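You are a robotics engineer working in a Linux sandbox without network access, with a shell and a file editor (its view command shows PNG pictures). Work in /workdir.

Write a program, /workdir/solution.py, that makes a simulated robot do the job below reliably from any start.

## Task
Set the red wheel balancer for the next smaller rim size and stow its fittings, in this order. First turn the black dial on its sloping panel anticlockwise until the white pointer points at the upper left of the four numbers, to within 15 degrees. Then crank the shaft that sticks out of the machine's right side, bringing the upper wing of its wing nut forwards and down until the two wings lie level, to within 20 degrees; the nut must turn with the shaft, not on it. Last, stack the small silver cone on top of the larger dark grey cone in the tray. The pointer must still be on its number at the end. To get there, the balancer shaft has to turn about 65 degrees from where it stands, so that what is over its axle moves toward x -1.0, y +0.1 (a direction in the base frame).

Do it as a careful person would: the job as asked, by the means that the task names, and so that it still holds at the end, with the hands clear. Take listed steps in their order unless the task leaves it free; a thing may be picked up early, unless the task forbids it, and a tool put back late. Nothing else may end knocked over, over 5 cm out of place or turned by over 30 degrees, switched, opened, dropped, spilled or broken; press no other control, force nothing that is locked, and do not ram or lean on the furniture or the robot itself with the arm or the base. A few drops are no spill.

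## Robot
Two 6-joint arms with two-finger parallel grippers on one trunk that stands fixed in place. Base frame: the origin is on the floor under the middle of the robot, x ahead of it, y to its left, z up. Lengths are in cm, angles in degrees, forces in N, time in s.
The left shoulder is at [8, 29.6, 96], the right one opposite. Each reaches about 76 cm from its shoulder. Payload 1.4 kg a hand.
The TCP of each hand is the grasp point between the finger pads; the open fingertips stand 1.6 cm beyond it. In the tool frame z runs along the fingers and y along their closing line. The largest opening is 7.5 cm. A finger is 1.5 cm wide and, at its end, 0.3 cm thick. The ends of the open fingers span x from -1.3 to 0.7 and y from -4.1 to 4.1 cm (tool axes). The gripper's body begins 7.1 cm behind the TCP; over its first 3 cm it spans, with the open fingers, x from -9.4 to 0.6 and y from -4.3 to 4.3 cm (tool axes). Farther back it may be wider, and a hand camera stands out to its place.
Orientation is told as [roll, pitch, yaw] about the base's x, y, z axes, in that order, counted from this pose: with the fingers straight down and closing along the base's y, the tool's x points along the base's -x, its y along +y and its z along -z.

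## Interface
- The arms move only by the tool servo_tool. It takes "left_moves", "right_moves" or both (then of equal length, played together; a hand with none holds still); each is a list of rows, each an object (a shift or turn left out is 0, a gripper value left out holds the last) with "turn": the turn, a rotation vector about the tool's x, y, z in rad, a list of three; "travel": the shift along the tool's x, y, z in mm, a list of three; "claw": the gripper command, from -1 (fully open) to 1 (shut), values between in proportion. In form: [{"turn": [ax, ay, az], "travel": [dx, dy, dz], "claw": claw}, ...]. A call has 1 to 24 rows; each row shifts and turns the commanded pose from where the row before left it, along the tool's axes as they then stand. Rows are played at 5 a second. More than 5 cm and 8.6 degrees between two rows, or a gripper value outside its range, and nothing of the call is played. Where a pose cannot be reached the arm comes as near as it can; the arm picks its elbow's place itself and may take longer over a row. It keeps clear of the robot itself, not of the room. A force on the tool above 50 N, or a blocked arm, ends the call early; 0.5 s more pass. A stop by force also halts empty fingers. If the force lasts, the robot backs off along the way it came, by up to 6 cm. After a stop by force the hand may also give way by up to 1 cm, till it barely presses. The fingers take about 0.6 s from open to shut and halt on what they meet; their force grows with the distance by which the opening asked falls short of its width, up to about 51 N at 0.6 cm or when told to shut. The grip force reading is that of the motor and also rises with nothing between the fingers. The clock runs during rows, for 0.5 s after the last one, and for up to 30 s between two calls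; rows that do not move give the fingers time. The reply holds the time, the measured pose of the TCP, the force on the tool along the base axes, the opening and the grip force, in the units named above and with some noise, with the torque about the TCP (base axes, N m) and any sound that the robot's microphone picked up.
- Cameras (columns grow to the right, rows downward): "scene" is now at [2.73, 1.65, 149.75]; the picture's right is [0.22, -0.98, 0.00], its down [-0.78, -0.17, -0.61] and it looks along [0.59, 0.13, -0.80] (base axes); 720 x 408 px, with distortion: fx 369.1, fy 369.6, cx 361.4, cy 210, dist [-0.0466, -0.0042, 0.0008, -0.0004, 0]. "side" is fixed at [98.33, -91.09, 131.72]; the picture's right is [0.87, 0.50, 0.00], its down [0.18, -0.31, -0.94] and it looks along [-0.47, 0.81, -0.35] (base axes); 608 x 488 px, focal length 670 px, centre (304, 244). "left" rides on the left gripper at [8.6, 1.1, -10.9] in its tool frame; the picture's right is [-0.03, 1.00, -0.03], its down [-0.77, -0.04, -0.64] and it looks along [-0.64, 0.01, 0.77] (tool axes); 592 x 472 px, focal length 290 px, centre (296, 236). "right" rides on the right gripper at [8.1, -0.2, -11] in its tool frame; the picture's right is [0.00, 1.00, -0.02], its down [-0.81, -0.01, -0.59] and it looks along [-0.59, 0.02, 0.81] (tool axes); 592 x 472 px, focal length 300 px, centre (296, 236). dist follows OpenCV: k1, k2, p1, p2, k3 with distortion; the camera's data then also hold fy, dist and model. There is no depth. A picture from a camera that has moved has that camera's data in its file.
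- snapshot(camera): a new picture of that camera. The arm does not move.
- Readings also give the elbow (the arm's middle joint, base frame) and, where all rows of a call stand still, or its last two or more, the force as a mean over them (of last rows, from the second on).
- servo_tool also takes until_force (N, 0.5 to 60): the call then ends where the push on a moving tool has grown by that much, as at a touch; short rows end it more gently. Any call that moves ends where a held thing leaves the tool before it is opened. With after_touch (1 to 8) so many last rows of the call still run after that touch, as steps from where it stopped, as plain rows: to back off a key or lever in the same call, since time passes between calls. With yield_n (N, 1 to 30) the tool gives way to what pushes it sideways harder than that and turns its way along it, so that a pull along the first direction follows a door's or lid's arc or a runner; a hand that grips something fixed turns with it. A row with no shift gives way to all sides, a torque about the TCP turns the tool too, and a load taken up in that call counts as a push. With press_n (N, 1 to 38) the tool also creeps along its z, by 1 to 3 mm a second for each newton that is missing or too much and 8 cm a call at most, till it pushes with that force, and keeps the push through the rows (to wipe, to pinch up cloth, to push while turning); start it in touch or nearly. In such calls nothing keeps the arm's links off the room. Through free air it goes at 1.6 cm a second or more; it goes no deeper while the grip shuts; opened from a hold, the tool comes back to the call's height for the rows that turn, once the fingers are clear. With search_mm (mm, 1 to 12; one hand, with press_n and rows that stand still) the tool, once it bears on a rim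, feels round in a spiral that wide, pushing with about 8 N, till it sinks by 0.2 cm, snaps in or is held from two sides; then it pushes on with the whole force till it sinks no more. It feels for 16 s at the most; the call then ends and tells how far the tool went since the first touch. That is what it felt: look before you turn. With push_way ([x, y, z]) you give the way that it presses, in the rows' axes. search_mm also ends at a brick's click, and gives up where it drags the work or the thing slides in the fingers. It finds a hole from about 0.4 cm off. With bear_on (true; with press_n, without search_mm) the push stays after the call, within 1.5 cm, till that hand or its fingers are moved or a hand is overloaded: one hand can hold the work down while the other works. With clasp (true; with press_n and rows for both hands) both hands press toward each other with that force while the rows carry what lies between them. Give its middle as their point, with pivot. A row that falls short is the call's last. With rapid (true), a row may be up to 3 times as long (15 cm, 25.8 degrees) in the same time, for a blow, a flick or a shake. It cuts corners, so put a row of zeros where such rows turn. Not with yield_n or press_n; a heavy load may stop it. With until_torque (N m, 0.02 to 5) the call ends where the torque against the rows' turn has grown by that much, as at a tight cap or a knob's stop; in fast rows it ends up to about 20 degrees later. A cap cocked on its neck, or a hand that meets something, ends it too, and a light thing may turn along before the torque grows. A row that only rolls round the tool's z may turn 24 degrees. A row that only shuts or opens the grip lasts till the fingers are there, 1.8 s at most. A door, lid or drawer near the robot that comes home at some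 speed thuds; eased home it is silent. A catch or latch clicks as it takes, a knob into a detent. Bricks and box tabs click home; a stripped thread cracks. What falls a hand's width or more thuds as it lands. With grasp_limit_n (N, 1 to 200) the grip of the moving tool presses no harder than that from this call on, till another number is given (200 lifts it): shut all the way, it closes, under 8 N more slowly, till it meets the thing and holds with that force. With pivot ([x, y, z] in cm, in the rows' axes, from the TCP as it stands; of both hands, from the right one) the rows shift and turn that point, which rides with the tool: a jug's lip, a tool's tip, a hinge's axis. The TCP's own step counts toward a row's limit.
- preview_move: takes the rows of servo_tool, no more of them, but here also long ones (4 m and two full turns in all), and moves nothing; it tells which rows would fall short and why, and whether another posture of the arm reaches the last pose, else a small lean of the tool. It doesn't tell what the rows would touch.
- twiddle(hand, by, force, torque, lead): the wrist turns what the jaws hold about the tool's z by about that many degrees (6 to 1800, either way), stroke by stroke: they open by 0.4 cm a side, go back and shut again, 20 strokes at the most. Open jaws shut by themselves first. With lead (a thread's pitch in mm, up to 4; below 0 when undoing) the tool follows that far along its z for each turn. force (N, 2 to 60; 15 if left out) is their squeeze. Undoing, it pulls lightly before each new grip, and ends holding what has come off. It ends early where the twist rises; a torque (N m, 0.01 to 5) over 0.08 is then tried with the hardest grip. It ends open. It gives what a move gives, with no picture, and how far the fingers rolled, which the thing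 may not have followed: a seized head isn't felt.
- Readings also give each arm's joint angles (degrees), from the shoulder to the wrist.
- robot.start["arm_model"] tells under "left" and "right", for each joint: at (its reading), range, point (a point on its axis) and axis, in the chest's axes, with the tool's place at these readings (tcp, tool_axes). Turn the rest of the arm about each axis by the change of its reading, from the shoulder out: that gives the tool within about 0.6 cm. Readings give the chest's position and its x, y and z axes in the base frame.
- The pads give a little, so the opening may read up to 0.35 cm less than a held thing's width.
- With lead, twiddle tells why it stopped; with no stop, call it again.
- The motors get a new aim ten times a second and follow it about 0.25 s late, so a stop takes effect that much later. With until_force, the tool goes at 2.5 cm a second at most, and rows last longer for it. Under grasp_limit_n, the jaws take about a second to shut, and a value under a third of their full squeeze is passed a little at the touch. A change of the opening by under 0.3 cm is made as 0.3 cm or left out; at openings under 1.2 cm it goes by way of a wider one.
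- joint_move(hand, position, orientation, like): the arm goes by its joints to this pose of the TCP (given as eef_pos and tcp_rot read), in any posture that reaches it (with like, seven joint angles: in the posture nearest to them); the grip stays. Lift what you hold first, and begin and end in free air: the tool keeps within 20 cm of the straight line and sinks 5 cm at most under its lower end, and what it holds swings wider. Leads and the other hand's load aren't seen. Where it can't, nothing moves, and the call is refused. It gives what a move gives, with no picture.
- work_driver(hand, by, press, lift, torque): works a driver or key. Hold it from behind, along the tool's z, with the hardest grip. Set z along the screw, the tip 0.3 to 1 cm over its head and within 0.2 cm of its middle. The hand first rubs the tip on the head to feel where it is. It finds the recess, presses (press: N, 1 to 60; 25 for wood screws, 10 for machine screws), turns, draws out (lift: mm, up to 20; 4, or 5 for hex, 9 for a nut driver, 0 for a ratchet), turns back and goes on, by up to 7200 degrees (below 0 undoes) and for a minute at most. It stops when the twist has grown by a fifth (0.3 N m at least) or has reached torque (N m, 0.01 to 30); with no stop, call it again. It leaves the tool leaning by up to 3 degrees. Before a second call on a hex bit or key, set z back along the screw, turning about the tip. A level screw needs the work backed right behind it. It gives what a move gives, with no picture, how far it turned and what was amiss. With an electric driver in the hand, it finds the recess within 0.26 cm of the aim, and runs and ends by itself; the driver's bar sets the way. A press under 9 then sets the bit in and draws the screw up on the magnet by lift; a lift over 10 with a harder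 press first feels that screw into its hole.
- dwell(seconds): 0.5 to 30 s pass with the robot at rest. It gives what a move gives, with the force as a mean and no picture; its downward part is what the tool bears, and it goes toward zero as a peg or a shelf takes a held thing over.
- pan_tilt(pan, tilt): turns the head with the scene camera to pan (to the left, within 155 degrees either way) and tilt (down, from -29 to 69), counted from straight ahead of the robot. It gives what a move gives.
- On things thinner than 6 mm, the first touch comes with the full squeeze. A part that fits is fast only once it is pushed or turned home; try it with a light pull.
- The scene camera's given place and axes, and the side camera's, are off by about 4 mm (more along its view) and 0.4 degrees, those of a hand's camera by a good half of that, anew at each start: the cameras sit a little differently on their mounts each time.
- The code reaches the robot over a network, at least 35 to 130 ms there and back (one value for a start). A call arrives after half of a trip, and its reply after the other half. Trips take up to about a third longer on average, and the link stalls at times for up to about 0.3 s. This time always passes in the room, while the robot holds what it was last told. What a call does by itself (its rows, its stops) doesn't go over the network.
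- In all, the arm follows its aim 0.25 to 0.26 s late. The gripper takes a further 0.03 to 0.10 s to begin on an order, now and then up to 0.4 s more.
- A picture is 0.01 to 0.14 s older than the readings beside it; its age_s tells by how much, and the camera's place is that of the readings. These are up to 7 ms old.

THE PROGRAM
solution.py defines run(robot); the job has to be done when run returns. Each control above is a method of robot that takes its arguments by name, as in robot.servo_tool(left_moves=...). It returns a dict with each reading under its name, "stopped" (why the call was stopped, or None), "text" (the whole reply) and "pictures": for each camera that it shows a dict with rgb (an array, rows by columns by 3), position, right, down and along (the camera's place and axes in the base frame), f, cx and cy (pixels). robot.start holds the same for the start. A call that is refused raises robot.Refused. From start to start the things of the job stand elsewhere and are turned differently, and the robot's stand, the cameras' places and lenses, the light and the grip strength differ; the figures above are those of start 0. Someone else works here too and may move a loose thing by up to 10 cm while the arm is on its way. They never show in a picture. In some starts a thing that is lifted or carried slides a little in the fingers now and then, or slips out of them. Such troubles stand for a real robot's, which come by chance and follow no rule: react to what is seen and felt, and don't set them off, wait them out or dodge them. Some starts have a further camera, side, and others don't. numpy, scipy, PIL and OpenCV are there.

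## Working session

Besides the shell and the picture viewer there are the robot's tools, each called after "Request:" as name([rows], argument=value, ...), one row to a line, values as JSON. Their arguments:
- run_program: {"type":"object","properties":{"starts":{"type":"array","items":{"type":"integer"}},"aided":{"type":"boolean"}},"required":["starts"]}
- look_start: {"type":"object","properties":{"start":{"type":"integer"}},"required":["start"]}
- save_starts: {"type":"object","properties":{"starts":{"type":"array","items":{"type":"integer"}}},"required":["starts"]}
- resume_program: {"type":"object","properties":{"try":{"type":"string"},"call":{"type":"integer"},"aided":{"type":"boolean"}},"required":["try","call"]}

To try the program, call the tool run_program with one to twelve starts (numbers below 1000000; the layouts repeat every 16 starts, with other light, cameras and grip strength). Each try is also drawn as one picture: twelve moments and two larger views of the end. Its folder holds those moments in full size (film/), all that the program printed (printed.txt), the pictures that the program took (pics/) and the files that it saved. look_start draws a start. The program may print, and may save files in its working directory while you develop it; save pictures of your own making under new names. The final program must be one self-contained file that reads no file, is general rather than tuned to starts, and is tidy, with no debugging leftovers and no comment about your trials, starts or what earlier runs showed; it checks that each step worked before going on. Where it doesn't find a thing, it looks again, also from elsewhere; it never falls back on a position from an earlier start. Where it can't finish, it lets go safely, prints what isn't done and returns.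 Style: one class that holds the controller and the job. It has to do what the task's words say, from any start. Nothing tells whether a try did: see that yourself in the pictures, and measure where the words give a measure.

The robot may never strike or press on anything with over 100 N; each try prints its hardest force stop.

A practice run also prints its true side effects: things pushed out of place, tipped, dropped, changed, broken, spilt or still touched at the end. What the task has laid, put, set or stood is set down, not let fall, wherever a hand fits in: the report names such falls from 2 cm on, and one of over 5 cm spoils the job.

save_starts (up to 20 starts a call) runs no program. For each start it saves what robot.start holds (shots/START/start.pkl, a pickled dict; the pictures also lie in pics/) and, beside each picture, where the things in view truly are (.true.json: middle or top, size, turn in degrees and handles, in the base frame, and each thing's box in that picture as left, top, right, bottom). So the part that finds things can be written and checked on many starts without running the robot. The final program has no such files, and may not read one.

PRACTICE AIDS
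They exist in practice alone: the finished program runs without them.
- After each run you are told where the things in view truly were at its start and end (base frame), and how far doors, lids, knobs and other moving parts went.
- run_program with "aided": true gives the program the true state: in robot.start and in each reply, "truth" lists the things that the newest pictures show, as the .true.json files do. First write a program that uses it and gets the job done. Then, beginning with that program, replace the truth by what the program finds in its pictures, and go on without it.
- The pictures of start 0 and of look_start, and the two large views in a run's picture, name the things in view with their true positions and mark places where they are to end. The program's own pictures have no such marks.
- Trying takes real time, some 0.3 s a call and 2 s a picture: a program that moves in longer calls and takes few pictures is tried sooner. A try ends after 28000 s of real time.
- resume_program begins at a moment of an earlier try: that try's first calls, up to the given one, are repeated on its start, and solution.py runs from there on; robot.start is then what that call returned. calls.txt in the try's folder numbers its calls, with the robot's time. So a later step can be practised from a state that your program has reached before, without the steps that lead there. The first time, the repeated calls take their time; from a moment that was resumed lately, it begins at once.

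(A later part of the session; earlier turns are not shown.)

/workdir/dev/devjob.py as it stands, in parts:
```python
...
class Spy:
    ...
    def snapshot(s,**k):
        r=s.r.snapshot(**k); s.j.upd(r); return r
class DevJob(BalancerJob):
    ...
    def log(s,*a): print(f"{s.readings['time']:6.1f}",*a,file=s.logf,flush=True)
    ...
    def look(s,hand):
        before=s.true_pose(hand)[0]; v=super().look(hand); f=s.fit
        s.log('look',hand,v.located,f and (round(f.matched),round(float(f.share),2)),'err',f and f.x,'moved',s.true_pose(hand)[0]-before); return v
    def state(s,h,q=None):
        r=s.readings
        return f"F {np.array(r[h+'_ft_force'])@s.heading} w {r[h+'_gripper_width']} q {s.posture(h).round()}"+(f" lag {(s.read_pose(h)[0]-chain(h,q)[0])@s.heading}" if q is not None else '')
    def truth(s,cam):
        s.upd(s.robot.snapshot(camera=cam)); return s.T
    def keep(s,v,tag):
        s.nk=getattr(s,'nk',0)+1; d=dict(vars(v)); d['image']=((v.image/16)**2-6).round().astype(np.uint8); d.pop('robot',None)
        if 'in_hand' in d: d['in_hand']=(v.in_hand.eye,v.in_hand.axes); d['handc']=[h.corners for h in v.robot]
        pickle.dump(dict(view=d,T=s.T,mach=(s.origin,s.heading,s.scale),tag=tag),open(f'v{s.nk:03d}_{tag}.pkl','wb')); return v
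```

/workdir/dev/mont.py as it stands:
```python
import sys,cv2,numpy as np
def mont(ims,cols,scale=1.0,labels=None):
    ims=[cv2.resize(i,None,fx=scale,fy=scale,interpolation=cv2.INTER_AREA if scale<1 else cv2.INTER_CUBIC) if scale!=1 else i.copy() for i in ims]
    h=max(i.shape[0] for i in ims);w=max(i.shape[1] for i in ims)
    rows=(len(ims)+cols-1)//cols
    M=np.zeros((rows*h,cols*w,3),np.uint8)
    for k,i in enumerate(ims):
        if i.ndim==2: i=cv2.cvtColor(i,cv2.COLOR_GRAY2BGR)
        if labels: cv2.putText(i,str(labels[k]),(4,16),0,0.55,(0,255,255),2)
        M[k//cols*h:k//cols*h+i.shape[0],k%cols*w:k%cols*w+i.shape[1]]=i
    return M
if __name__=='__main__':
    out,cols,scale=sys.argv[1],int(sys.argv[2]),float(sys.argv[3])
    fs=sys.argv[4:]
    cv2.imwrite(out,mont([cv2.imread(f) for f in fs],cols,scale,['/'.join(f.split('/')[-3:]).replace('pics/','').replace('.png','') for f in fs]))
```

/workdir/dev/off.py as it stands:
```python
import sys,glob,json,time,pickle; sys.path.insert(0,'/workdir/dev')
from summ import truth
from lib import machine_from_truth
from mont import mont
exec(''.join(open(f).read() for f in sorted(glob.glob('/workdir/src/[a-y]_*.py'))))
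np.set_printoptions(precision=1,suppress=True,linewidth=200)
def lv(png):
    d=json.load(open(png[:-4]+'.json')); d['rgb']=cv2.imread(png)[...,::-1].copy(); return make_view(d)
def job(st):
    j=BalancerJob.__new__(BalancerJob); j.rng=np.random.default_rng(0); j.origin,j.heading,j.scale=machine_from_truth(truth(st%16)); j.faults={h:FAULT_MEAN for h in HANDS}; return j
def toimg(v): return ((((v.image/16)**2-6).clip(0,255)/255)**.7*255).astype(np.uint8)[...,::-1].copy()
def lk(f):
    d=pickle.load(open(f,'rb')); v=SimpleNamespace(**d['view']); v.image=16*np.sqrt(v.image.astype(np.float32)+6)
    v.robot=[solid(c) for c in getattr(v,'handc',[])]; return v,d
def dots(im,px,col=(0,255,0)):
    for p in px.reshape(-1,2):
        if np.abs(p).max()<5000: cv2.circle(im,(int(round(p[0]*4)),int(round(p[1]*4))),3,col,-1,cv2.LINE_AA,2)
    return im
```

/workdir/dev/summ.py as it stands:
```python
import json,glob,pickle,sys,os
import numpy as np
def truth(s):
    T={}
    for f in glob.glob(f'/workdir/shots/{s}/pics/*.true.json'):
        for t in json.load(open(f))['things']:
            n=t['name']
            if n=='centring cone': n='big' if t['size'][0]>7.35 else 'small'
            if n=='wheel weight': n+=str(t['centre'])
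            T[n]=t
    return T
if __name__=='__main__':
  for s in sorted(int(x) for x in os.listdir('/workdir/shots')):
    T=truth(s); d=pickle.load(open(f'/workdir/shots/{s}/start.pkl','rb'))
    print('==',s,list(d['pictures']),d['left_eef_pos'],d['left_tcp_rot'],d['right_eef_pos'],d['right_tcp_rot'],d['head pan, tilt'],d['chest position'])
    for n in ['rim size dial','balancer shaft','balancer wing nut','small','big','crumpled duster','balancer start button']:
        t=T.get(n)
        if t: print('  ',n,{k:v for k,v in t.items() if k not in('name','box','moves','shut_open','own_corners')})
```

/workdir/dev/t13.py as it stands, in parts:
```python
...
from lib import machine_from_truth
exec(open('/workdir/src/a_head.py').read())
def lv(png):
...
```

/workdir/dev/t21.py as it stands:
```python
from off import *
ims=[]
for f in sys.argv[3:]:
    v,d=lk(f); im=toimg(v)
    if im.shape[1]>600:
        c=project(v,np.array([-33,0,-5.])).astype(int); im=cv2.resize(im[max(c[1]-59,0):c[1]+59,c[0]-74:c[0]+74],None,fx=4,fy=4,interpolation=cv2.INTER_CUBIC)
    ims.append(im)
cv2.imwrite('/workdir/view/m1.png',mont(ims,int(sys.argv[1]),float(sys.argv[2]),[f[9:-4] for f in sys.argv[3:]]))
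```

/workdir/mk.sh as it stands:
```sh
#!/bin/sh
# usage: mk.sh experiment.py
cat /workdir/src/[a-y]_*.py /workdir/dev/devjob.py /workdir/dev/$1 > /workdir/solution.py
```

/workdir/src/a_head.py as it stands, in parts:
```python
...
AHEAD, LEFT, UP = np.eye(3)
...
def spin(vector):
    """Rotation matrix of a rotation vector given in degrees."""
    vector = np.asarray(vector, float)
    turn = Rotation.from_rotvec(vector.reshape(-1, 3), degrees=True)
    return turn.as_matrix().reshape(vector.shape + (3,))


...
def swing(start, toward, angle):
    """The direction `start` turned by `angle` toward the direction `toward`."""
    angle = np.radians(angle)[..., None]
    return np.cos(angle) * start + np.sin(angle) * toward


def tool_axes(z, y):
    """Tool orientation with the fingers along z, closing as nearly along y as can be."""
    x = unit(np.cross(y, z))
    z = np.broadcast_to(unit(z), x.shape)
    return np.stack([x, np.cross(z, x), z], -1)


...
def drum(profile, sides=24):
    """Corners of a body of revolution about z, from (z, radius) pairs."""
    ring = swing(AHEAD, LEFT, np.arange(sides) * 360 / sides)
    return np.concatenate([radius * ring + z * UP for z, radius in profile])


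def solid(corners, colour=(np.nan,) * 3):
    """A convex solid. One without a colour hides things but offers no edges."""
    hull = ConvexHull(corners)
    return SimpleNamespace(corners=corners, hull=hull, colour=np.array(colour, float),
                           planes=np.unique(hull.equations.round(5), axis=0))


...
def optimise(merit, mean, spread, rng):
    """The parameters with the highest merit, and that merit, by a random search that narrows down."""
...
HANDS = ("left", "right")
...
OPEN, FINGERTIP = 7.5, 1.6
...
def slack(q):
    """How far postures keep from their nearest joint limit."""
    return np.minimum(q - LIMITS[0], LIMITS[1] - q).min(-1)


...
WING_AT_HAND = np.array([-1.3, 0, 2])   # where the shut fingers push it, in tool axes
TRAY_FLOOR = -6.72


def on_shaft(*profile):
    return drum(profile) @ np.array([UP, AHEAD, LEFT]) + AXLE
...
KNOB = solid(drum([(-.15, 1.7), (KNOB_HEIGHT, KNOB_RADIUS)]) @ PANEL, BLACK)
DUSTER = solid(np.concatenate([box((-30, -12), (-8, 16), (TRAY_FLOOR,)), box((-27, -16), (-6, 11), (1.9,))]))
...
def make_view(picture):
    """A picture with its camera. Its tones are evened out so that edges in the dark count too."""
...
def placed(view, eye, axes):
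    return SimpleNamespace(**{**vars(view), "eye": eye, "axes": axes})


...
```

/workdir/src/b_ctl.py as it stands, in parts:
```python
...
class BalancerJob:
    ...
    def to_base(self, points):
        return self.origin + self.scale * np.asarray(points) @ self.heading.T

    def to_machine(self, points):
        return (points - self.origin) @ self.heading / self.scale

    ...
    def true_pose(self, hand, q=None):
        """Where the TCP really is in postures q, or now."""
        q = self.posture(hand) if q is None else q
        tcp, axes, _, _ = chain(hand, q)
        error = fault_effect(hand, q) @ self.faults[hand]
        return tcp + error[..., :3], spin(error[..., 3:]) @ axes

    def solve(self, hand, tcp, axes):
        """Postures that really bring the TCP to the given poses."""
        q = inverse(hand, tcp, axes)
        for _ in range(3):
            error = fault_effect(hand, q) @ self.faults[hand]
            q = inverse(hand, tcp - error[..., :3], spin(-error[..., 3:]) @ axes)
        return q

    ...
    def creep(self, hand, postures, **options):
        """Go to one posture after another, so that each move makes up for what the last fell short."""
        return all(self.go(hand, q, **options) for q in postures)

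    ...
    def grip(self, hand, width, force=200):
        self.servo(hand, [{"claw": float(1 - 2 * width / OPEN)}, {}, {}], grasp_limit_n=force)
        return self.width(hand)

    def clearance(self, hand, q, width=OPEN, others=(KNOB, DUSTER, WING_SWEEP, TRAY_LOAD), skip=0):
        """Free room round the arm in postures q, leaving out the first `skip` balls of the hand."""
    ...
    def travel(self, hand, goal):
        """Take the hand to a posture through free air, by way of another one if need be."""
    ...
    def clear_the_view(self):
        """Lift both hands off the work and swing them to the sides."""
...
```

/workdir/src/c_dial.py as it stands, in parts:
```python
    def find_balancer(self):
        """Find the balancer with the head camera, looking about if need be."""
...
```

View /workdir/view/m1.png

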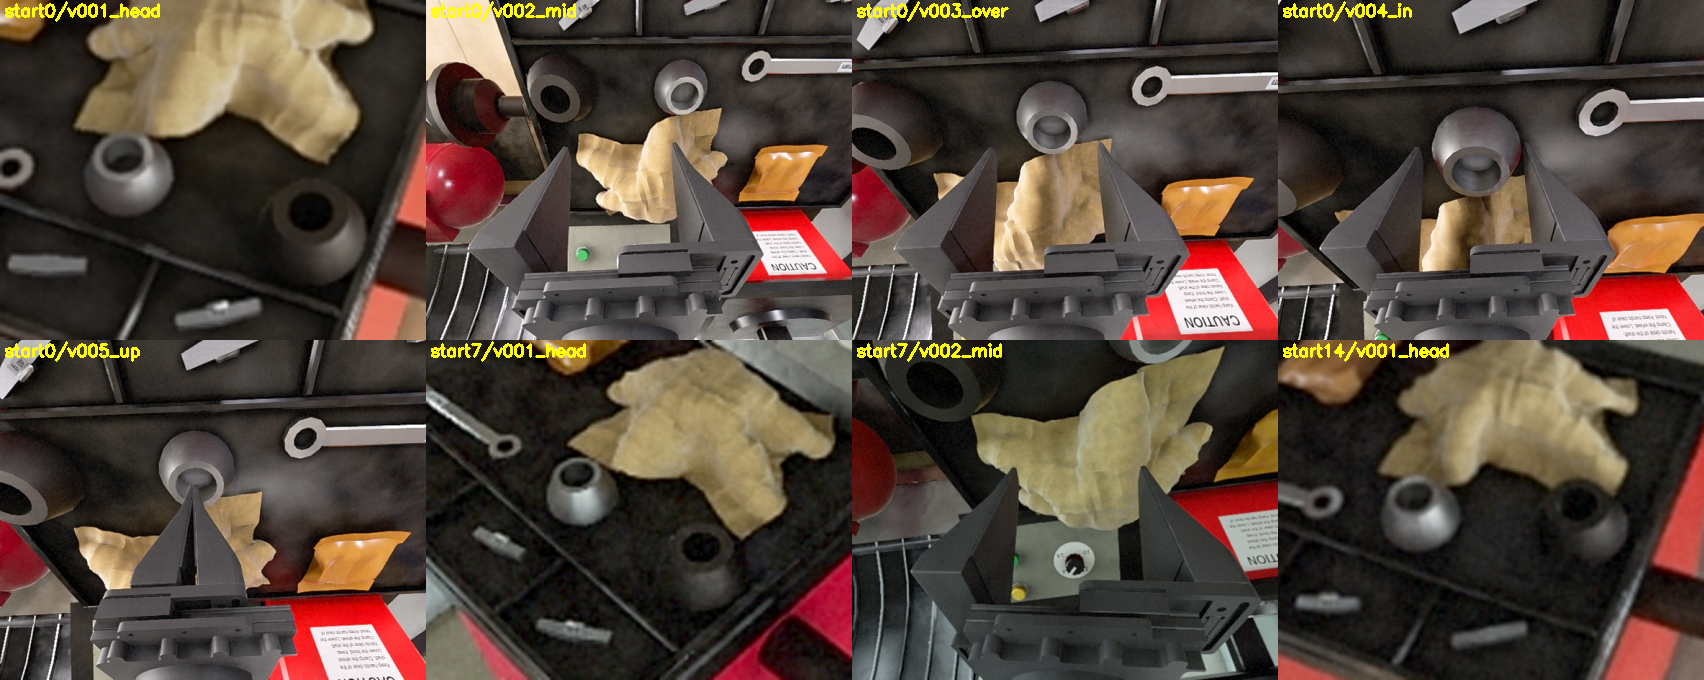

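```bash
cd /workdir && cat > src/e_cone.py <<'E'

    # The cones. The small one's foot is as wide as the hand opens and its flank
    # slopes, so the fingers pinch its wall, one of them in the bore.

    def cone_pose(self, plan, foot, rise=0):
        """TCP and tool axes that hold the small cone with its foot `rise` over the given place (machine frame)."""
        tips = foot + 2.35 * plan.outward + (SMALL.height - 1.9) * UP
        fingers = plan.axes[..., 2]
        return self.to_base(tips - FINGERTIP / self.scale * fingers) + rise * UP, self.heading @ plan.axes

    def cone_posture(self, plan, foot, rise=0):
        return self.solve(plan.hand, *self.cone_pose(plan, foot, rise))

    def plan_stack(self, hand, side, small, large):
        """The best way for this hand to move the small cone onto the large one, with the given finger outside."""
        def plan(x):
            closing = swing(AHEAD, LEFT, x[..., 0])
            along = swing(-UP, np.cross(closing, UP), x[..., 1].clip(5, 45))
            # Tilted half as much as the flank, the fingers hold the cone upright.
            axes = spin(11 * side * np.cross(closing, UP)) @ tool_axes(along, closing)
            return SimpleNamespace(hand=hand, axes=axes, outward=side * closing)

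        def merit(x):
            q = np.array([self.cone_posture(plan(x), foot, rise) for foot, rise in ((small, 0), (small, 7), (large, 4), (large, 9))])
            others = [DUSTER, KNOB, solid(drum(LARGE.profile) + large)]
            room = self.clearance(hand, q, 3.5, others, skip=6).min(0)
            self.note = (room[0], slack(q).min(0)[0], *x[0], q[0, 0], q[3, 0])  # DEV
            return np.minimum(room, 1.5) + np.minimum(slack(q).min(0), 20) / 4 - ((x[..., 1] - 22) / 12) ** 2 - ((x[..., 0] - 90) / 70) ** 2

        x, value = optimise(merit, [90, 25], [50, 10], self.rng)
        return SimpleNamespace(**vars(plan(x)), merit=value)
E
python - <<'E'
s=open('/workdir/src/a_head.py').read()
s=s.replace("TRAY_FLOOR = -6.72\n","""TRAY_FLOOR = -6.72
SMALL = SimpleNamespace(profile=((0, 3.6), (.7, 3.6), (3.5, 2.3)), height=3.5, bore=1.7)
LARGE = SimpleNamespace(profile=((0, 4.4), (.8, 4.4), (4, 2.8)), height=4, bore=1.7)
""")
open('/workdir/src/a_head.py','w').write(s)
s=open('/workdir/dev/summ.py').read().replace("7.35","7.8"); open('/workdir/dev/summ.py','w').write(s)
s=open('/workdir/dev/devjob.py').read().replace("7.6","7.8"); open('/workdir/dev/devjob.py','w').write(s)
E
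cat > dev/t22.py <<'E'
from off import *
for st in range(16):
    T=truth(st); j=job(st); t=time.time(); S,B=[j.to_machine(np.array([*T[n]['centre'][:2],T[n]['foot_top_z'][0]])) for n in ('small','big')]; o=[]
    for h in HANDS:
        for sd in (1,-1): m=j.plan_stack(h,sd,S,B).merit; o.append((m,h,sd,j.note))
    m,h,sd,n=max(o); print(st,T['small']['size'][0],T['big']['size'][0],h,sd,np.array([x[0] for x in o]),np.array(n[:4]),n[4].round(),n[5].round(),round(time.time()-t,1))
E
python dev/t22.py
```

```text
0 6.6 8.1 left -1 [6.5 6.5 1.9 1.2] [ 2.5 46.2 89.9 22. ] [ -2.  13. 129.  15. -11.  -2.] [-28.   9. 110.  35.  -0. -27.] 2.2
1 6.7 8.2 left -1 [6.5 6.5 1.5 1.5] [ 2.7 49.7 89.9 22. ] [ -1.  14. 124.  18.  -9.  -7.] [-20.  13. 103.  38.  -1. -25.] 2.1
2 7.5 9.1 left -1 [ 6.5  6.5 -1.3 -1.6] [ 3.1 24.  89.9 22. ] [ 14.  18.  95.  46. -15.   8.] [-4. 21. 71. 64. -8. -9.] 2.0
3 7.3 8.9 left 1 [ 6.5  6.5 -0.2 -0.3] [ 3.  25.  90.2 21.9] [-16.  37.  72.  45.   0.  26.] [-33.  31.  61.  63.   7.  11.] 2.0
4 7.3 8.9 left 1 [6.5 6.4 0.5 0.1] [ 3.1 20.1 89.7 22.2] [-19.  44.  61.  49.   1.  26.] [-36.  39.  48.  68.   8.  10.] 2.2
5 7.5 9.1 left -1 [6.4 6.5 5.2 4.9] [ 2.5 21.6 90.1 21.9] [-22.  24.  97.  34.  -3. -22.] [-33.  44.  44.  66.   2. -32.] 2.1
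6 7.1 8.6 left -1 [6.5 6.5 1.2 0.6] [ 3.  26.6 89.9 22. ] [ -5.  21.  95.  40. -11.  -3.] [-21.  28.  65.  61.  -4. -18.] 2.2
7 7.1 8.7 left 1 [ 6.5  6.4 -1.8 -2.6] [ 3.  22.9 90.2 21.9] [-7. 39. 67. 48. -3. 33.] [-27.  29.  63.  63.   5.  15.] 2.2
8 7.3 9.0 left 1 [ 6.4  6.2 -2.4 -2.9] [ 3.5 20.  93.3 25.1] [-14.  43.  60.  49.  -2.  29.] [-27.  33.  56.  63.   4.  17.] 2.2
9 6.5 7.9 left 1 [6.5 6.2 1.5 1.2] [ 2.6 20.  91.6 22.6] [ -1.  62.  49.  44. -10.  48.] [-10.  40.  70.  45.  -6.  40.] 2.3
10 6.7 8.2 left -1 [6.5 6.5 1.5 1.5] [ 2.4 54.1 89.9 22. ] [  6.  24. 121.  12. -10.  -3.] [-13.  21. 101.  32.  -3. -21.] 2.2
11 7.3 8.9 left -1 [ 6.3  6.5  0.4 -0. ] [ 2.4 20.1 90.7 23.9] [  0.  19.  98.  37.  -8. -10.] [-19.  40.  45.  68.   1. -27.] 2.2
12 7.1 8.7 left -1 [6.4 6.5 1.5 1.4] [ 3.1 22.5 89.9 22. ] [-11.  19. 100.  36.  -7. -13.] [-30.  38.  51.  66.   1. -31.] 2.2
13 6.7 8.2 left -1 [6.5 6.5 1.5 1.5] [ 2.5 40.9 89.9 22. ] [  0.  29. 103.  24.  -9.  -8.] [-18.  35.  72.  47.  -1. -25.] 2.1
14 7.6 9.3 right 1 [3.5 3.6 6.4 5.7] [  2.2  20.  113.   23.7] [ 31.  40.  66.  50. -14.  56.] [19.  7. 93. 54. -9. 44.] 2.2
15 6.6 8.1 left -1 [6.5 6.5 4.3 3.9] [ 2.4 51.7 89.9 22. ] [-11.  21. 118.  16.  -8.  -9.] [-27.  18. 100.  36.  -2. -24.] 2.2
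```

```bash
cd /workdir && cat > dev/x3.py <<'E'
def run(robot):
    j=DevJob(robot); j.clear_the_view(); j.find_balancer()
    def feet():
        T=j.truth('scene'); return [j.to_machine(np.array([*T[n]['centre'][:2],T[n]['centre'][2]-c.height*j.scale/2])) for n,c in (('small',SMALL),('big',LARGE))]
    def tr(tag,q=None):
        j.truth(h); S,B=feet(); T=j.T; tcp,A=j.true_pose(h); 
        j.log(tag,S,T['small']['tilt'],B,'inhand',(j.to_base(S)-tcp)@A-(j.to_base(S)-j.cone_pose(p,S)[0])@j.cone_pose(p,S)[1],j.state(h,q))
    def head(tag):
        v=make_view(j.robot.snapshot(camera='scene')['pictures']['scene']); j.keep(placed(v,j.to_machine(v.eye),j.heading.T@v.axes),tag)
    head('head'); S,B=feet()
    p=max((j.plan_stack(h,sd,S,B) for h in HANDS for sd in (1,-1)),key=lambda p:p.merit); h=p.hand; Q=lambda f,z:j.cone_posture(p,f,z)
    j.grip(h,3.5); j.travel(h,Q(B,12)); j.keep(j.look(h),'big')
    j.go(h,Q(S,12)); j.keep(j.look(h),'high'); S,B=feet()
    j.creep(h,[Q(S,z) for z in (7,5,4)]); j.keep(j.look(h),'over'); S,B=feet()
    j.creep(h,[Q(S,z) for z in (3.2,2.4,1.5,.7,0)],until_force=15); j.keep(j.look(h),'in'); tr('in',Q(S,0))
    j.grip(h,0,30); tr('grip')
    j.creep(h,[Q(S,z) for z in (2,4,5)],step=1); j.keep(j.look(h),'up'); tr('up',Q(S,5)); B=feet()[1]
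    j.creep(h,[Q(B+(S-B)*k,5) for k in (.6,.3,.1,0)],step=1); j.keep(j.look(h),'there'); tr('there',Q(B,5))
    for z in (4.4,4,3.6): j.go(h,Q(B,z)); tr(z,Q(B,z))
    j.grip(h,3.3); tr('open'); j.creep(h,[Q(B,z) for z in (5,7,11)],step=1); j.keep(j.look(h),'done'); tr('done')
    j.travel(h,PARK[h]); head('end')
E
./mk.sh x3.py
```

```text
(no output)
```

Request:
run_program(starts=[16,18,25,27,30], aided=true)

```text
start 16: the program ran to its end; ended at 71 s after 66 calls; force stops 0; side effects: none; picture: runs/018_start16/film.png
truly, at the start (base frame, cm): rim size dial middle [70.3, 19.2, 86.3], turned to 160.0 degrees (shut 0.0, open 240.0); balancer shaft middle [44.6, -12.2, 65.4], turned to 25.0 degrees (shut 0.0, open 360.0); centring cone middle [39.2, 27.6, 80.8], turned -93.0 degrees; centring cone middle [38.4, 12.7, 81.0], turned 82.0 degrees; wheel weight middle [30.2, 17.1, 79.6], turned -61.0 degrees; wheel weight middle [30.3, 30.3, 79.6], turned 104.0 degrees; crumpled duster middle [52.1, 24.0, 82.0], its own corners [[42.2, 33.5, 79.3], [44.5, 13.4, 79.3], [61.9, 15.4, 80.6], [58.7, 35.6, 79.3]], 53% lying open; wheel weight middle [30.6, 44.4, 79.6], turned -83.0 degrees; spanner middle [38.0, 48.2, 79.5], turned -94.0 degrees; weights bag middle [54.4, 44.9, 80.4]; balancer start button middle [68.6, 9.3, 84.7], slid to -0.0 (shut 0.0, open 0.6); wheel weight middle [30.6, 57.4, 79.6], turned -95.0 degrees; balancer wing nut middle [44.1, -21.8, 65.4], turned to -0.0 degrees (shut 0.0, open 180.0); balancer calibrate button middle [73.3, 9.0, 89.0], slid to -0.0 (shut 0.0, open 0.6)
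truly, at the end (base frame, cm): rim size dial middle [70.3, 19.2, 86.3], turned to 160.0 degrees (shut 0.0, open 240.0); balancer shaft middle [44.6, -12.2, 65.4], turned to 25.0 degrees (shut 0.0, open 360.0); centring cone middle [37.4, 23.8, 80.8], turned -95.0 degrees; centring cone middle [38.5, 12.9, 81.0], turned 82.0 degrees; wheel weight middle [30.6, 57.4, 79.6], turned -95.0 degrees; wheel weight middle [30.6, 44.4, 79.6], turned -83.0 degrees; spanner middle [38.0, 48.2, 79.5], turned -94.0 degrees; wheel weight middle [30.3, 30.3, 79.6], turned 104.0 degrees
truly, parts that move: rim size dial turns from 0 (shut) to 240 (open) degrees: 160 at the start, 160 to 160 on the way, 160 at the end; balancer shaft turns from 0 (shut) to 360 (open) degrees: 25 at the start, 25 to 25 on the way, 25 at the end; balancer start button slides from 0 (shut) to 6 (open) mm: -0 at the start, -0 to -0 on the way, -0 at the end; balancer wing nut turns from 0 (shut) to 180 (open) degrees: -0 at the start, -0 to -0 on the way, -0 at the end; balancer calibrate button slides from 0 (shut) to 6 (open) mm: -0 at the start, -0 to -0 on the way, -0 at the end

start 18: the program ran to its end; ended at 66 s after 66 calls; force stops 0; side effects: none; picture: runs/018_start18/film.png
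truly, at the start (base frame, cm): rim size dial middle [80.8, 31.4, 97.8], turned to 160.0 degrees (shut 0.0, open 240.0); balancer shaft middle [55.1, -6.0, 74.4], turned to 25.0 degrees (shut 0.0, open 360.0); centring cone middle [45.4, 37.9, 91.6], turned -88.0 degrees; centring cone middle [47.9, 26.1, 91.9], turned 13.0 degrees; wheel weight middle [34.9, 40.4, 90.3], turned -72.0 degrees; wheel weight middle [35.6, 54.3, 90.2], turned -83.0 degrees; balancer wing nut middle [55.4, -16.8, 74.4], turned to 0.0 degrees (shut 0.0, open 180.0); spanner middle [42.3, 60.8, 90.2], turned -86.0 degrees; wheel weight middle [35.6, 25.7, 90.3], turned -54.0 degrees; wheel weight middle [33.5, 69.4, 90.3], turned -93.0 degrees; crumpled duster middle [60.1, 34.9, 93.1], its own corners [[48.5, 44.9, 90.0], [52.8, 21.8, 90.0], [70.7, 25.0, 89.9], [66.2, 47.9, 89.9]], 49% lying open; weights bag middle [60.6, 58.6, 91.2]
truly, at the end (base frame, cm): rim size dial middle [80.8, 31.4, 97.8], turned to 160.0 degrees (shut 0.0, open 240.0); balancer shaft middle [55.1, -6.0, 74.4], turned to 25.0 degrees (shut 0.0, open 360.0); centring cone middle [45.3, 37.9, 91.6], turned -88.0 degrees; centring cone middle [47.9, 26.1, 91.9], turned 13.0 degrees; wheel weight middle [35.6, 54.3, 90.2], turned -83.0 degrees; wheel weight middle [34.9, 40.4, 90.3], turned -72.0 degrees; wheel weight middle [33.5, 69.4, 90.3], turned -93.0 degrees; spanner middle [42.3, 60.8, 90.2], turned -86.0 degrees; wheel weight middle [35.6, 25.7, 90.3], turned -54.0 degrees
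truly, parts that move: rim size dial turns from 0 (shut) to 240 (open) degrees: 160 at the start, 160 to 160 on the way, 160 at the end; balancer shaft turns from 0 (shut) to 360 (open) degrees: 25 at the start, 25 to 25 on the way, 25 at the end; balancer wing nut turns from 0 (shut) to 180 (open) degrees: 0 at the start, 0 to 0 on the way, 0 at the end; balancer start button slides from 0 (shut) to 6 (open) mm: -0 at the start, -0 to -0 on the way, -0 at the end; balancer calibrate button slides from 0 (shut) to 6 (open) mm: -0 at the start, -0 to -0 on the way, -0 at the end

start 25: the program ran to its end; ended at 67 s after 66 calls; force stops 0; side effects: none; picture: runs/018_start25/film.png
truly, at the start (base frame, cm): rim size dial middle [77.2, -0.1, 84.7], turned to 160.0 degrees (shut 0.0, open 240.0); balancer shaft middle [37.4, -2.7, 64.2], turned to 25.0 degrees (shut 0.0, open 360.0); centring cone middle [62.4, 27.9, 79.3], turned -140.0 degrees; centring cone middle [55.4, 20.4, 79.5], turned 143.0 degrees; wheel weight middle [47.3, 26.8, 78.1], turned -109.0 degrees; balancer wing nut middle [30.1, -8.7, 64.2], turned to 0.0 degrees (shut 0.0, open 180.0); wheel weight middle [57.0, 36.2, 78.1], turned -120.0 degrees; crumpled duster middle [68.5, 16.2, 80.4], its own corners [[68.4, 30.0, 77.9], [55.6, 14.8, 77.9], [68.6, 3.4, 79.0], [81.3, 19.0, 77.8]], 52% lying open; balancer start button middle [68.9, -5.5, 83.1], slid to -0.0 (shut 0.0, open 0.6)
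truly, at the end (base frame, cm): rim size dial middle [77.2, -0.1, 84.7], turned to 160.0 degrees (shut 0.0, open 240.0); balancer shaft middle [37.4, -2.7, 64.2], turned to 25.0 degrees (shut 0.0, open 360.0); centring cone middle [62.3, 27.8, 79.3], turned -139.0 degrees; centring cone middle [55.4, 20.4, 79.5], turned 143.0 degrees; balancer hood middle [59.3, -54.9, 110.9], turned to -0.0 degrees (shut 58.0, open 0.0)
truly, parts that move: rim size dial turns from 0 (shut) to 240 (open) degrees: 160 at the start, 160 to 160 on the way, 160 at the end; balancer shaft turns from 0 (shut) to 360 (open) degrees: 25 at the start, 25 to 25 on the way, 25 at the end; balancer wing nut turns from 0 (shut) to 180 (open) degrees: 0 at the start, 0 to 0 on the way, 0 at the end; balancer start button slides from 0 (shut) to 6 (open) mm: -0 at the start, -0 to -0 on the way, -0 at the end; balancer hood turns from 58 (shut) to 0 (open) degrees: -0 at the start, -0 to -0 on the way, -0 at the end; balancer calibrate button slides from 0 (shut) to 6 (open) mm: -0 at the start, -0 to -0 on the way, -0 at the end

start 27: the program ran to its end; ended at 70 s after 66 calls; force stops 0; side effects: none; picture: runs/018_start27/film.png
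truly, at the start (base frame, cm): rim size dial middle [83.1, 25.7, 96.4], turned to 160.0 degrees (shut 0.0, open 240.0); balancer shaft middle [60.5, -12.9, 73.3], turned to 25.0 degrees (shut 0.0, open 360.0); centring cone middle [47.8, 29.5, 90.3], turned -84.0 degrees; centring cone middle [53.4, 14.3, 90.6], turned -135.0 degrees; wheel weight middle [36.7, 44.5, 89.0], turned -73.0 degrees; wheel weight middle [34.5, 59.9, 89.0], turned -80.0 degrees; wheel weight middle [35.6, 31.1, 89.0], turned -67.0 degrees; spanner middle [42.6, 52.9, 88.9], turned -82.0 degrees; balancer wing nut middle [61.6, -23.5, 73.3], turned to 0.0 degrees (shut 0.0, open 180.0); wheel weight middle [39.5, 15.2, 89.0], turned -50.0 degrees; weights bag middle [61.4, 50.7, 90.0]
truly, at the end (base frame, cm): rim size dial middle [83.1, 25.7, 96.4], turned to 160.0 degrees (shut 0.0, open 240.0); balancer shaft middle [60.5, -12.9, 73.3], turned to 25.0 degrees (shut 0.0, open 360.0); centring cone middle [47.0, 25.4, 90.3], turned -85.0 degrees; centring cone middle [53.4, 14.7, 90.6], turned -136.0 degrees; wheel weight middle [34.5, 59.9, 89.0], turned -80.0 degrees; wheel weight middle [36.7, 44.5, 89.0], turned -73.0 degrees; spanner middle [42.6, 52.9, 88.9], turned -82.0 degrees; wheel weight middle [35.6, 31.1, 89.0], turned -67.0 degrees
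truly, parts that move: rim size dial turns from 0 (shut) to 240 (open) degrees: 160 at the start, 160 to 160 on the way, 160 at the end; balancer shaft turns from 0 (shut) to 360 (open) degrees: 25 at the start, 25 to 25 on the way, 25 at the end; balancer wing nut turns from 0 (shut) to 180 (open) degrees: 0 at the start, 0 to 0 on the way, 0 at the end; balancer start button slides from 0 (shut) to 6 (open) mm: -0 at the start, -0 to -0 on the way, -0 at the end; balancer calibrate button slides from 0 (shut) to 6 (open) mm: -0 at the start, -0 to -0 on the way, -0 at the end

start 30: the program ran to its end; ended at 66 s after 66 calls; force stops 0; side effects: none; picture: runs/018_start30/film.png
truly, at the start (base frame, cm): rim size dial middle [68.1, -37.3, 95.9], turned to 160.0 degrees (shut 0.0, open 240.0); balancer shaft middle [22.9, -42.1, 72.5], turned to 25.0 degrees (shut 0.0, open 360.0); centring cone middle [49.9, -6.1, 89.8], turned -138.0 degrees; centring cone middle [41.5, -19.6, 90.2], turned 119.0 degrees; wheel weight middle [34.4, -7.4, 88.4], turned 74.0 degrees; wheel weight middle [55.9, 12.7, 88.4], turned -122.0 degrees; wheel weight middle [44.1, 4.7, 88.4], turned -118.0 degrees; wheel weight middle [67.2, 23.4, 88.4], turned -140.0 degrees; crumpled duster middle [57.1, -19.3, 91.0], its own corners [[57.5, -4.0, 88.1], [42.3, -22.6, 88.0], [56.9, -34.0, 88.1], [71.3, -15.3, 88.1]], 51% lying open; balancer wing nut middle [14.9, -49.3, 72.5], turned to 0.0 degrees (shut 0.0, open 180.0); spanner middle [65.4, 11.3, 88.3], turned -136.0 degrees; balancer start button middle [58.9, -43.8, 94.1], slid to -0.0 (shut 0.0, open 0.6); balancer calibrate button middle [62.5, -47.7, 98.9], slid to -0.0 (shut 0.0, open 0.6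)
truly, at the end (base frame, cm): rim size dial middle [68.1, -37.3, 95.9], turned to 160.0 degrees (shut 0.0, open 240.0); balancer shaft middle [22.9, -42.1, 72.5], turned to 25.0 degrees (shut 0.0, open 360.0); centring cone middle [46.6, -8.3, 89.8], turned -136.0 degrees; centring cone middle [41.5, -19.6, 90.2], turned 119.0 degrees; balancer wing nut middle [14.9, -49.3, 72.5], turned to 0.0 degrees (shut 0.0, open 180.0)
truly, parts that move: rim size dial turns from 0 (shut) to 240 (open) degrees: 160 at the start, 160 to 160 on the way, 160 at the end; balancer shaft turns from 0 (shut) to 360 (open) degrees: 25 at the start, 25 to 25 on the way, 25 at the end; balancer wing nut turns from 0 (shut) to 180 (open) degrees: 0 at the start, 0 to 0 on the way, 0 at the end; balancer start button slides from 0 (shut) to 6 (open) mm: -0 at the start, -0 to -0 on the way, -0 at the end; balancer calibrate button slides from 0 (shut) to 6 (open) mm: -0 at the start, -0 to -0 on the way, -0 at the end
```

```bash
cd /workdir && for d in runs/018_*; do echo $d; grep -v 'look' $d/log.txt | cut -c1-200; done
```

```text
runs/018_start16
  41.4 in [-31.8   8.5  -7.3] 0 [-35.1  -7.6  -7.4] inhand [1.3 0.7 2.7] F [-6.3  0.3 32.4] w 3.44 q [  0.  10. 132.   7. -12.   0.] lag [2.7 0.  3.2]
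  43.8 grip [-30.9   7.2  -7.3] 0 [-35.1  -7.6  -7.4] inhand [ 1.4 -0.9  2.8] F [-2.9  0.4 25. ] w 0.0 q [  1.  11. 132.   5. -12.   1.]
  48.5 up [-36.9   6.1  -7.3] 0 [-35.1  -7.6  -7.4] inhand [ 0.6 -1.1  3.3] F [ 6.7 -1.2  8.6] w 0.0 q [ -1.  11. 127.  26. -11.  -0.] lag [-1.7 -0.6 -2.1]
  56.5 there [-36.9   4.3  -7.3] 0 [-35.1  -7.6  -7.4] inhand [ 2.7 11.9  1.6] F [-3.7  3.5 -1. ] w 0.0 q [-28.  12. 120.  21.   0. -25.] lag [ 0.2 -0.2 -0.2]
  58.0 4.4 [-36.9   4.3  -7.3] 0 [-35.1  -7.6  -7.4] inhand [ 2.8 11.8  1.5] F [-0.6  1.5  1.3] w 0.0 q [-28.  13. 120.  20.   0. -25.] lag [ 0.3 -0.1  0.3]
  59.1 4 [-36.9   4.3  -7.3] 0 [-35.1  -7.6  -7.4] inhand [ 2.4 11.7  1. ] F [-0.2  0.1  1.1] w 0.0 q [-28.  13. 121.  19.   0. -25.] lag [ 0.1 -0.1  0.1]
  60.3 3.6 [-36.9   4.3  -7.3] 0 [-35.1  -7.6  -7.4] inhand [ 2.1 11.5  0.8] F [-1.1  0.   1.4] w 0.0 q [-28.  13. 122.  19.   0. -25.] lag [-0.   0.   0.1]
  61.8 open [-36.9   4.3  -7.3] 0 [-35.   -7.4  -7.4] inhand [ 2.2 11.7  0.6] F [ 0.8 -0.1  2.7] w 3.29 q [-28.  13. 122.  18.  -0. -25.]
  66.5 done [-36.9   4.3  -7.3] 0 [-35.   -7.4  -7.4] inhand [ 4.9 12.9  7.5] F [-0.5  0.9 -1.9] w 3.29 q [-28.   6. 112.  35.   1. -25.]
runs/018_start18
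  37.5 in [-35.    6.8  -6.3] 0 [-33.   -4.7  -6.2] inhand [ 1.  -0.6  1.7] F [-4.3 -1.3 16.1] w 3.48 q [10. 14. 97. 44.  6. 10.] lag [0.2 0.2 2. ]
  40.2 grip [-35.    6.8  -6.3] 0 [-33.   -4.7  -6.2] inhand [ 1.5 -0.1  1.2] F [-5.4 -2.3 12.4] w 0.0 q [10. 15. 97. 43.  6. 10.]
  44.5 up [-35.1   6.8  -6.3] 0 [-33.   -4.7  -6.2] inhand [ 0.2 -0.8  3.6] F [ 3.6  0.4 -0.3] w 0.0 q [11. 17. 88. 56.  6. 10.] lag [-0.9  0.1 -1.5]
  51.3 there [-35.1   6.8  -6.3] 0 [-33.   -4.7  -6.2] inhand [ 4.7 10.5  6.1] F [-1.5  0.8 -0.5] w 0.0 q [-7. 22. 78. 60. 12. -7.] lag [-0.1  0.1  0.2]
  52.9 4.4 [-35.1   6.8  -6.3] 0 [-33.   -4.7  -6.2] inhand [ 4.7 10.8  5.6] F [1.8 0.5 2. ] w 0.0 q [-7. 22. 79. 59. 12. -7.] lag [ 0.1 -0.   0.3]
  54.1 4 [-35.1   6.8  -6.3] 0 [-33.   -4.7  -6.2] inhand [ 4.2 10.9  4.8] F [1.3 0.2 1.2] w 0.0 q [-7. 22. 81. 57. 12. -7.] lag [-0.   0.  -0.3]
  55.4 3.6 [-35.1   6.8  -6.3] 0 [-33.   -4.7  -6.2] inhand [ 3.9 11.   4.2] F [ 3.  -0.5  0.2] w 0.0 q [-7. 22. 82. 56. 13. -7.] lag [-0.1  0.  -0.5]
  57.0 open [-35.1   6.8  -6.3] 0 [-33.   -4.7  -6.2] inhand [ 3.9 11.   4.2] F [2.  0.6 0.4] w 3.3 q [-7. 22. 82. 56. 12. -7.]
  61.4 done [-35.1   6.8  -6.3] 0 [-33.   -4.7  -6.2] inhand [ 7.3  9.7 11.9] F [-5.3  0.9 -3.2] w 3.3 q [-7. 25. 60. 75. 12. -7.]
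runs/018_start25
  39.5 in [-35.7   8.1  -6.6] 0 [-34.3  -3.3  -6.6] inhand [ 1.1 -0.7  1.5] F [-3.3 -2.6  6.4] w 3.49 q [-1. 60. 50. 44. -9. 52.] lag [0.4 0.4 2. ]
  42.0 grip [-35.8   8.2  -6.6] 0 [-34.3  -3.3  -6.6] inhand [ 0.3 -0.3  0.1] F [-3.  -3.1  0.7] w 0.05 q [-1. 62. 51. 43. -8. 52.]
  46.0 up [-35.8   7.9  -6.6] 0 [-34.3  -3.3  -6.6] inhand [ 2.1 -1.1  4.6] F [3.2 3.9 0.2] w 0.05 q [-1. 59. 44. 52. -9. 52.] lag [0.1 0.  0.2]
  52.3 there [-35.8   7.9  -6.6] 0 [-34.3  -3.3  -6.6] inhand [3.3 9.  6. ] F [ 5.   4.  -0.2] w 0.05 q [-10.  40.  79.  34.  -5.  43.] lag [-0.1 -0.1 -0.1]
  53.7 4.4 [-35.8   7.9  -6.6] 0 [-34.3  -3.3  -6.6] inhand [3.3 9.  5.9] F [-2.3 -1.1 -0.8] w 0.05 q [-10.  40.  79.  34.  -5.  43.] lag [-0.1 -0.1  0.5]
  54.8 4 [-35.8   7.9  -6.6] 0 [-34.3  -3.3  -6.6] inhand [3.7 8.8 5.7] F [-2.6 -3.2  0.4] w 0.05 q [-10.  40.  79.  33.  -5.  43.] lag [0.2 0.1 0.9]
  55.9 3.6 [-35.8   7.9  -6.6] 0 [-34.3  -3.3  -6.6] inhand [3.  9.1 4.5] F [0.2 0.5 0.2] w 0.05 q [-10.  42.  79.  33.  -5.  43.] lag [ 0.1  0.1 -0. ]
  57.3 open [-35.8   7.9  -6.6] 0 [-34.3  -3.3  -6.6] inhand [3.  9.2 4.5] F [-2.8 -1.8  0.6] w 3.26 q [-10.  42.  79.  33.  -5.  43.]
  61.7 done [-35.8   7.9  -6.6] 0 [-34.3  -3.3  -6.6] inhand [ 5.5  8.  11. ] F [ 0.9  0.3 -1.5] w 3.26 q [-10.  38.  69.  47.  -5.  43.]
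runs/018_start27
  40.0 in [-32.5   7.   -6.9] 0 [-30.3  -7.9  -6.8] inhand [1.2 0.6 2.3] F [-1.5  0.3 17.9] w 3.46 q [  1.  22.  91.  40.  -8. -10.] lag [ 1.6 -0.3  2.5]
  42.6 grip [-32.2   5.5  -6.9] 0 [-30.3  -7.9  -6.8] inhand [ 1.1 -1.2  2.3] F [-1.6  1.2 14.3] w 0.0 q [  1.  23.  91.  39.  -9. -10.]
  47.0 up [-36.1   5.4  -6.9] 0 [-30.3  -7.9  -6.8] inhand [ 0.6 -1.6  2.7] F [-2.6 -0.6  2. ] w 0.0 q [  0.  25.  84.  56.  -8. -10.] lag [-1.8 -0.  -2.5]
  55.0 there [-35.5   3.5  -6.9] 0 [-30.3  -7.9  -6.8] inhand [ 5.9 12.5  0.3] F [-6.3  4.  -2.4] w 0.0 q [-18.  43.  51.  63.  -0. -26.] lag [-0.2 -0.1 -0. ]
  56.5 4.4 [-35.5   3.5  -6.9] 0 [-30.3  -7.9  -6.8] inhand [ 6.  12.5  0. ] F [-2.8  0.8  1.4] w 0.0 q [-18.  44.  51.  62.  -0. -26.] lag [ 0.  -0.1  0.4]
  57.6 4 [-35.5   3.5  -6.9] 0 [-30.3  -7.9  -6.8] inhand [ 5.7 12.2 -0.8] F [ 0.5 -0.7  1.5] w 0.0 q [-18.  44.  53.  60.   0. -26.] lag [ 0.1 -0.1 -0.1]
  58.8 3.6 [-35.5   3.5  -6.9] 0 [-30.3  -7.9  -6.8] inhand [ 5.4 11.8 -1. ] F [ 4.3 -3.2  2.3] w 0.0 q [-18.  43.  54.  59.   1. -27.] lag [ 0.   0.2 -0.3]
  60.3 open [-35.5   3.5  -6.9] 0 [-30.2  -7.5  -6.8] inhand [ 5.6 12.3 -1.4] F [ 2.1 -1.8  3. ] w 3.3 q [-18.  43.  55.  58.   0. -27.]
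  64.8 done [-35.5   3.5  -6.9] 0 [-30.3  -7.5  -6.8] inhand [ 8.5 14.   5.2] F [-4.1  1.9 -0.8] w 3.3 q [-18.  52.  20.  84.   0. -27.]
runs/018_start30
  28.1   >> right hand out of reach, approached as far as the arm can: row 7 (row 7: joint 4 at its end (1 is at the shoulder); short by 1.1 cm and 0.0 degrees)
  39.1 in [-33.8   7.9  -6.9] 0 [-29.7  -7.5  -6.7] inhand [ 1.3 -0.8  2.3] F [-1.4 -6.3 14.9] w 3.48 q [ 30.  44.  57.  58. -18.  56.] lag [0.2 0.6 2.7]
  41.6 grip [-33.9  10.2  -6.9] 0 [-29.7  -7.5  -6.7] inhand [1.3 0.9 2.3] F [-0.1 -2.8 12.4] w 0.0 q [ 30.  44.  58.  56. -18.  56.]
  45.5 up [-34.8   8.4  -6.9] 0 [-29.7  -7.5  -6.7] inhand [0.7 1.8 2.9] F [-0.9 -5.1  3.1] w 0.0 q [ 30.  52.  40.  77. -16.  56.] lag [-0.4 -1.  -2.1]
  52.5 there [-34.5   3.6  -6.9] 0 [-29.7  -7.5  -6.7] inhand [ 3.4 11.4  6.6] F [1.7 3.2 1.1] w 0.0 q [ 18.  13.  97.  51. -13.  45.] lag [-0.5 -0.4  0.1]
  54.0 4.4 [-34.5   3.6  -6.9] 0 [-29.7  -7.5  -6.7] inhand [ 4.  10.9  6.6] F [-0.2 -0.4  2.5] w 0.0 q [ 18.  13.  97.  50. -12.  44.] lag [-0.   0.1  0.6]
  55.0 4 [-34.5   3.6  -6.9] 0 [-29.7  -7.5  -6.7] inhand [ 3.4 11.4  5.5] F [-0.5  0.9  1.8] w 0.0 q [ 17.  14.  97.  49. -11.  43.] lag [ 0.1 -0.  -0.1]
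  56.1 3.6 [-34.5   3.6  -6.9] 0 [-29.7  -7.5  -6.7] inhand [ 3.3 11.4  5.1] F [-0.3  0.1  1.5] w 0.0 q [ 18.  15.  98.  48. -12.  44.] lag [0.1 0.  0. ]
  57.6 open [-34.5   3.6  -6.9] 0 [-29.7  -7.5  -6.7] inhand [ 3.2 11.5  5. ] F [-1.3 -1.6  0.2] w 3.28 q [ 18.  15.  98.  48. -12.  44.]
  62.1 done [-34.5   3.6  -6.9] 0 [-29.7  -7.5  -6.7] inhand [ 6.4 10.  11.9] F [-0.3 -1.8 -1.3] w 3.28 q [ 18.  13.  82.  64. -12.  44.]
```

```bash
cd /workdir && python dev/t21.py 4 .72 runs/018_start18/v00[2-5]* runs/018_start27/v00[2-5]*
```

```text
(no output)
```

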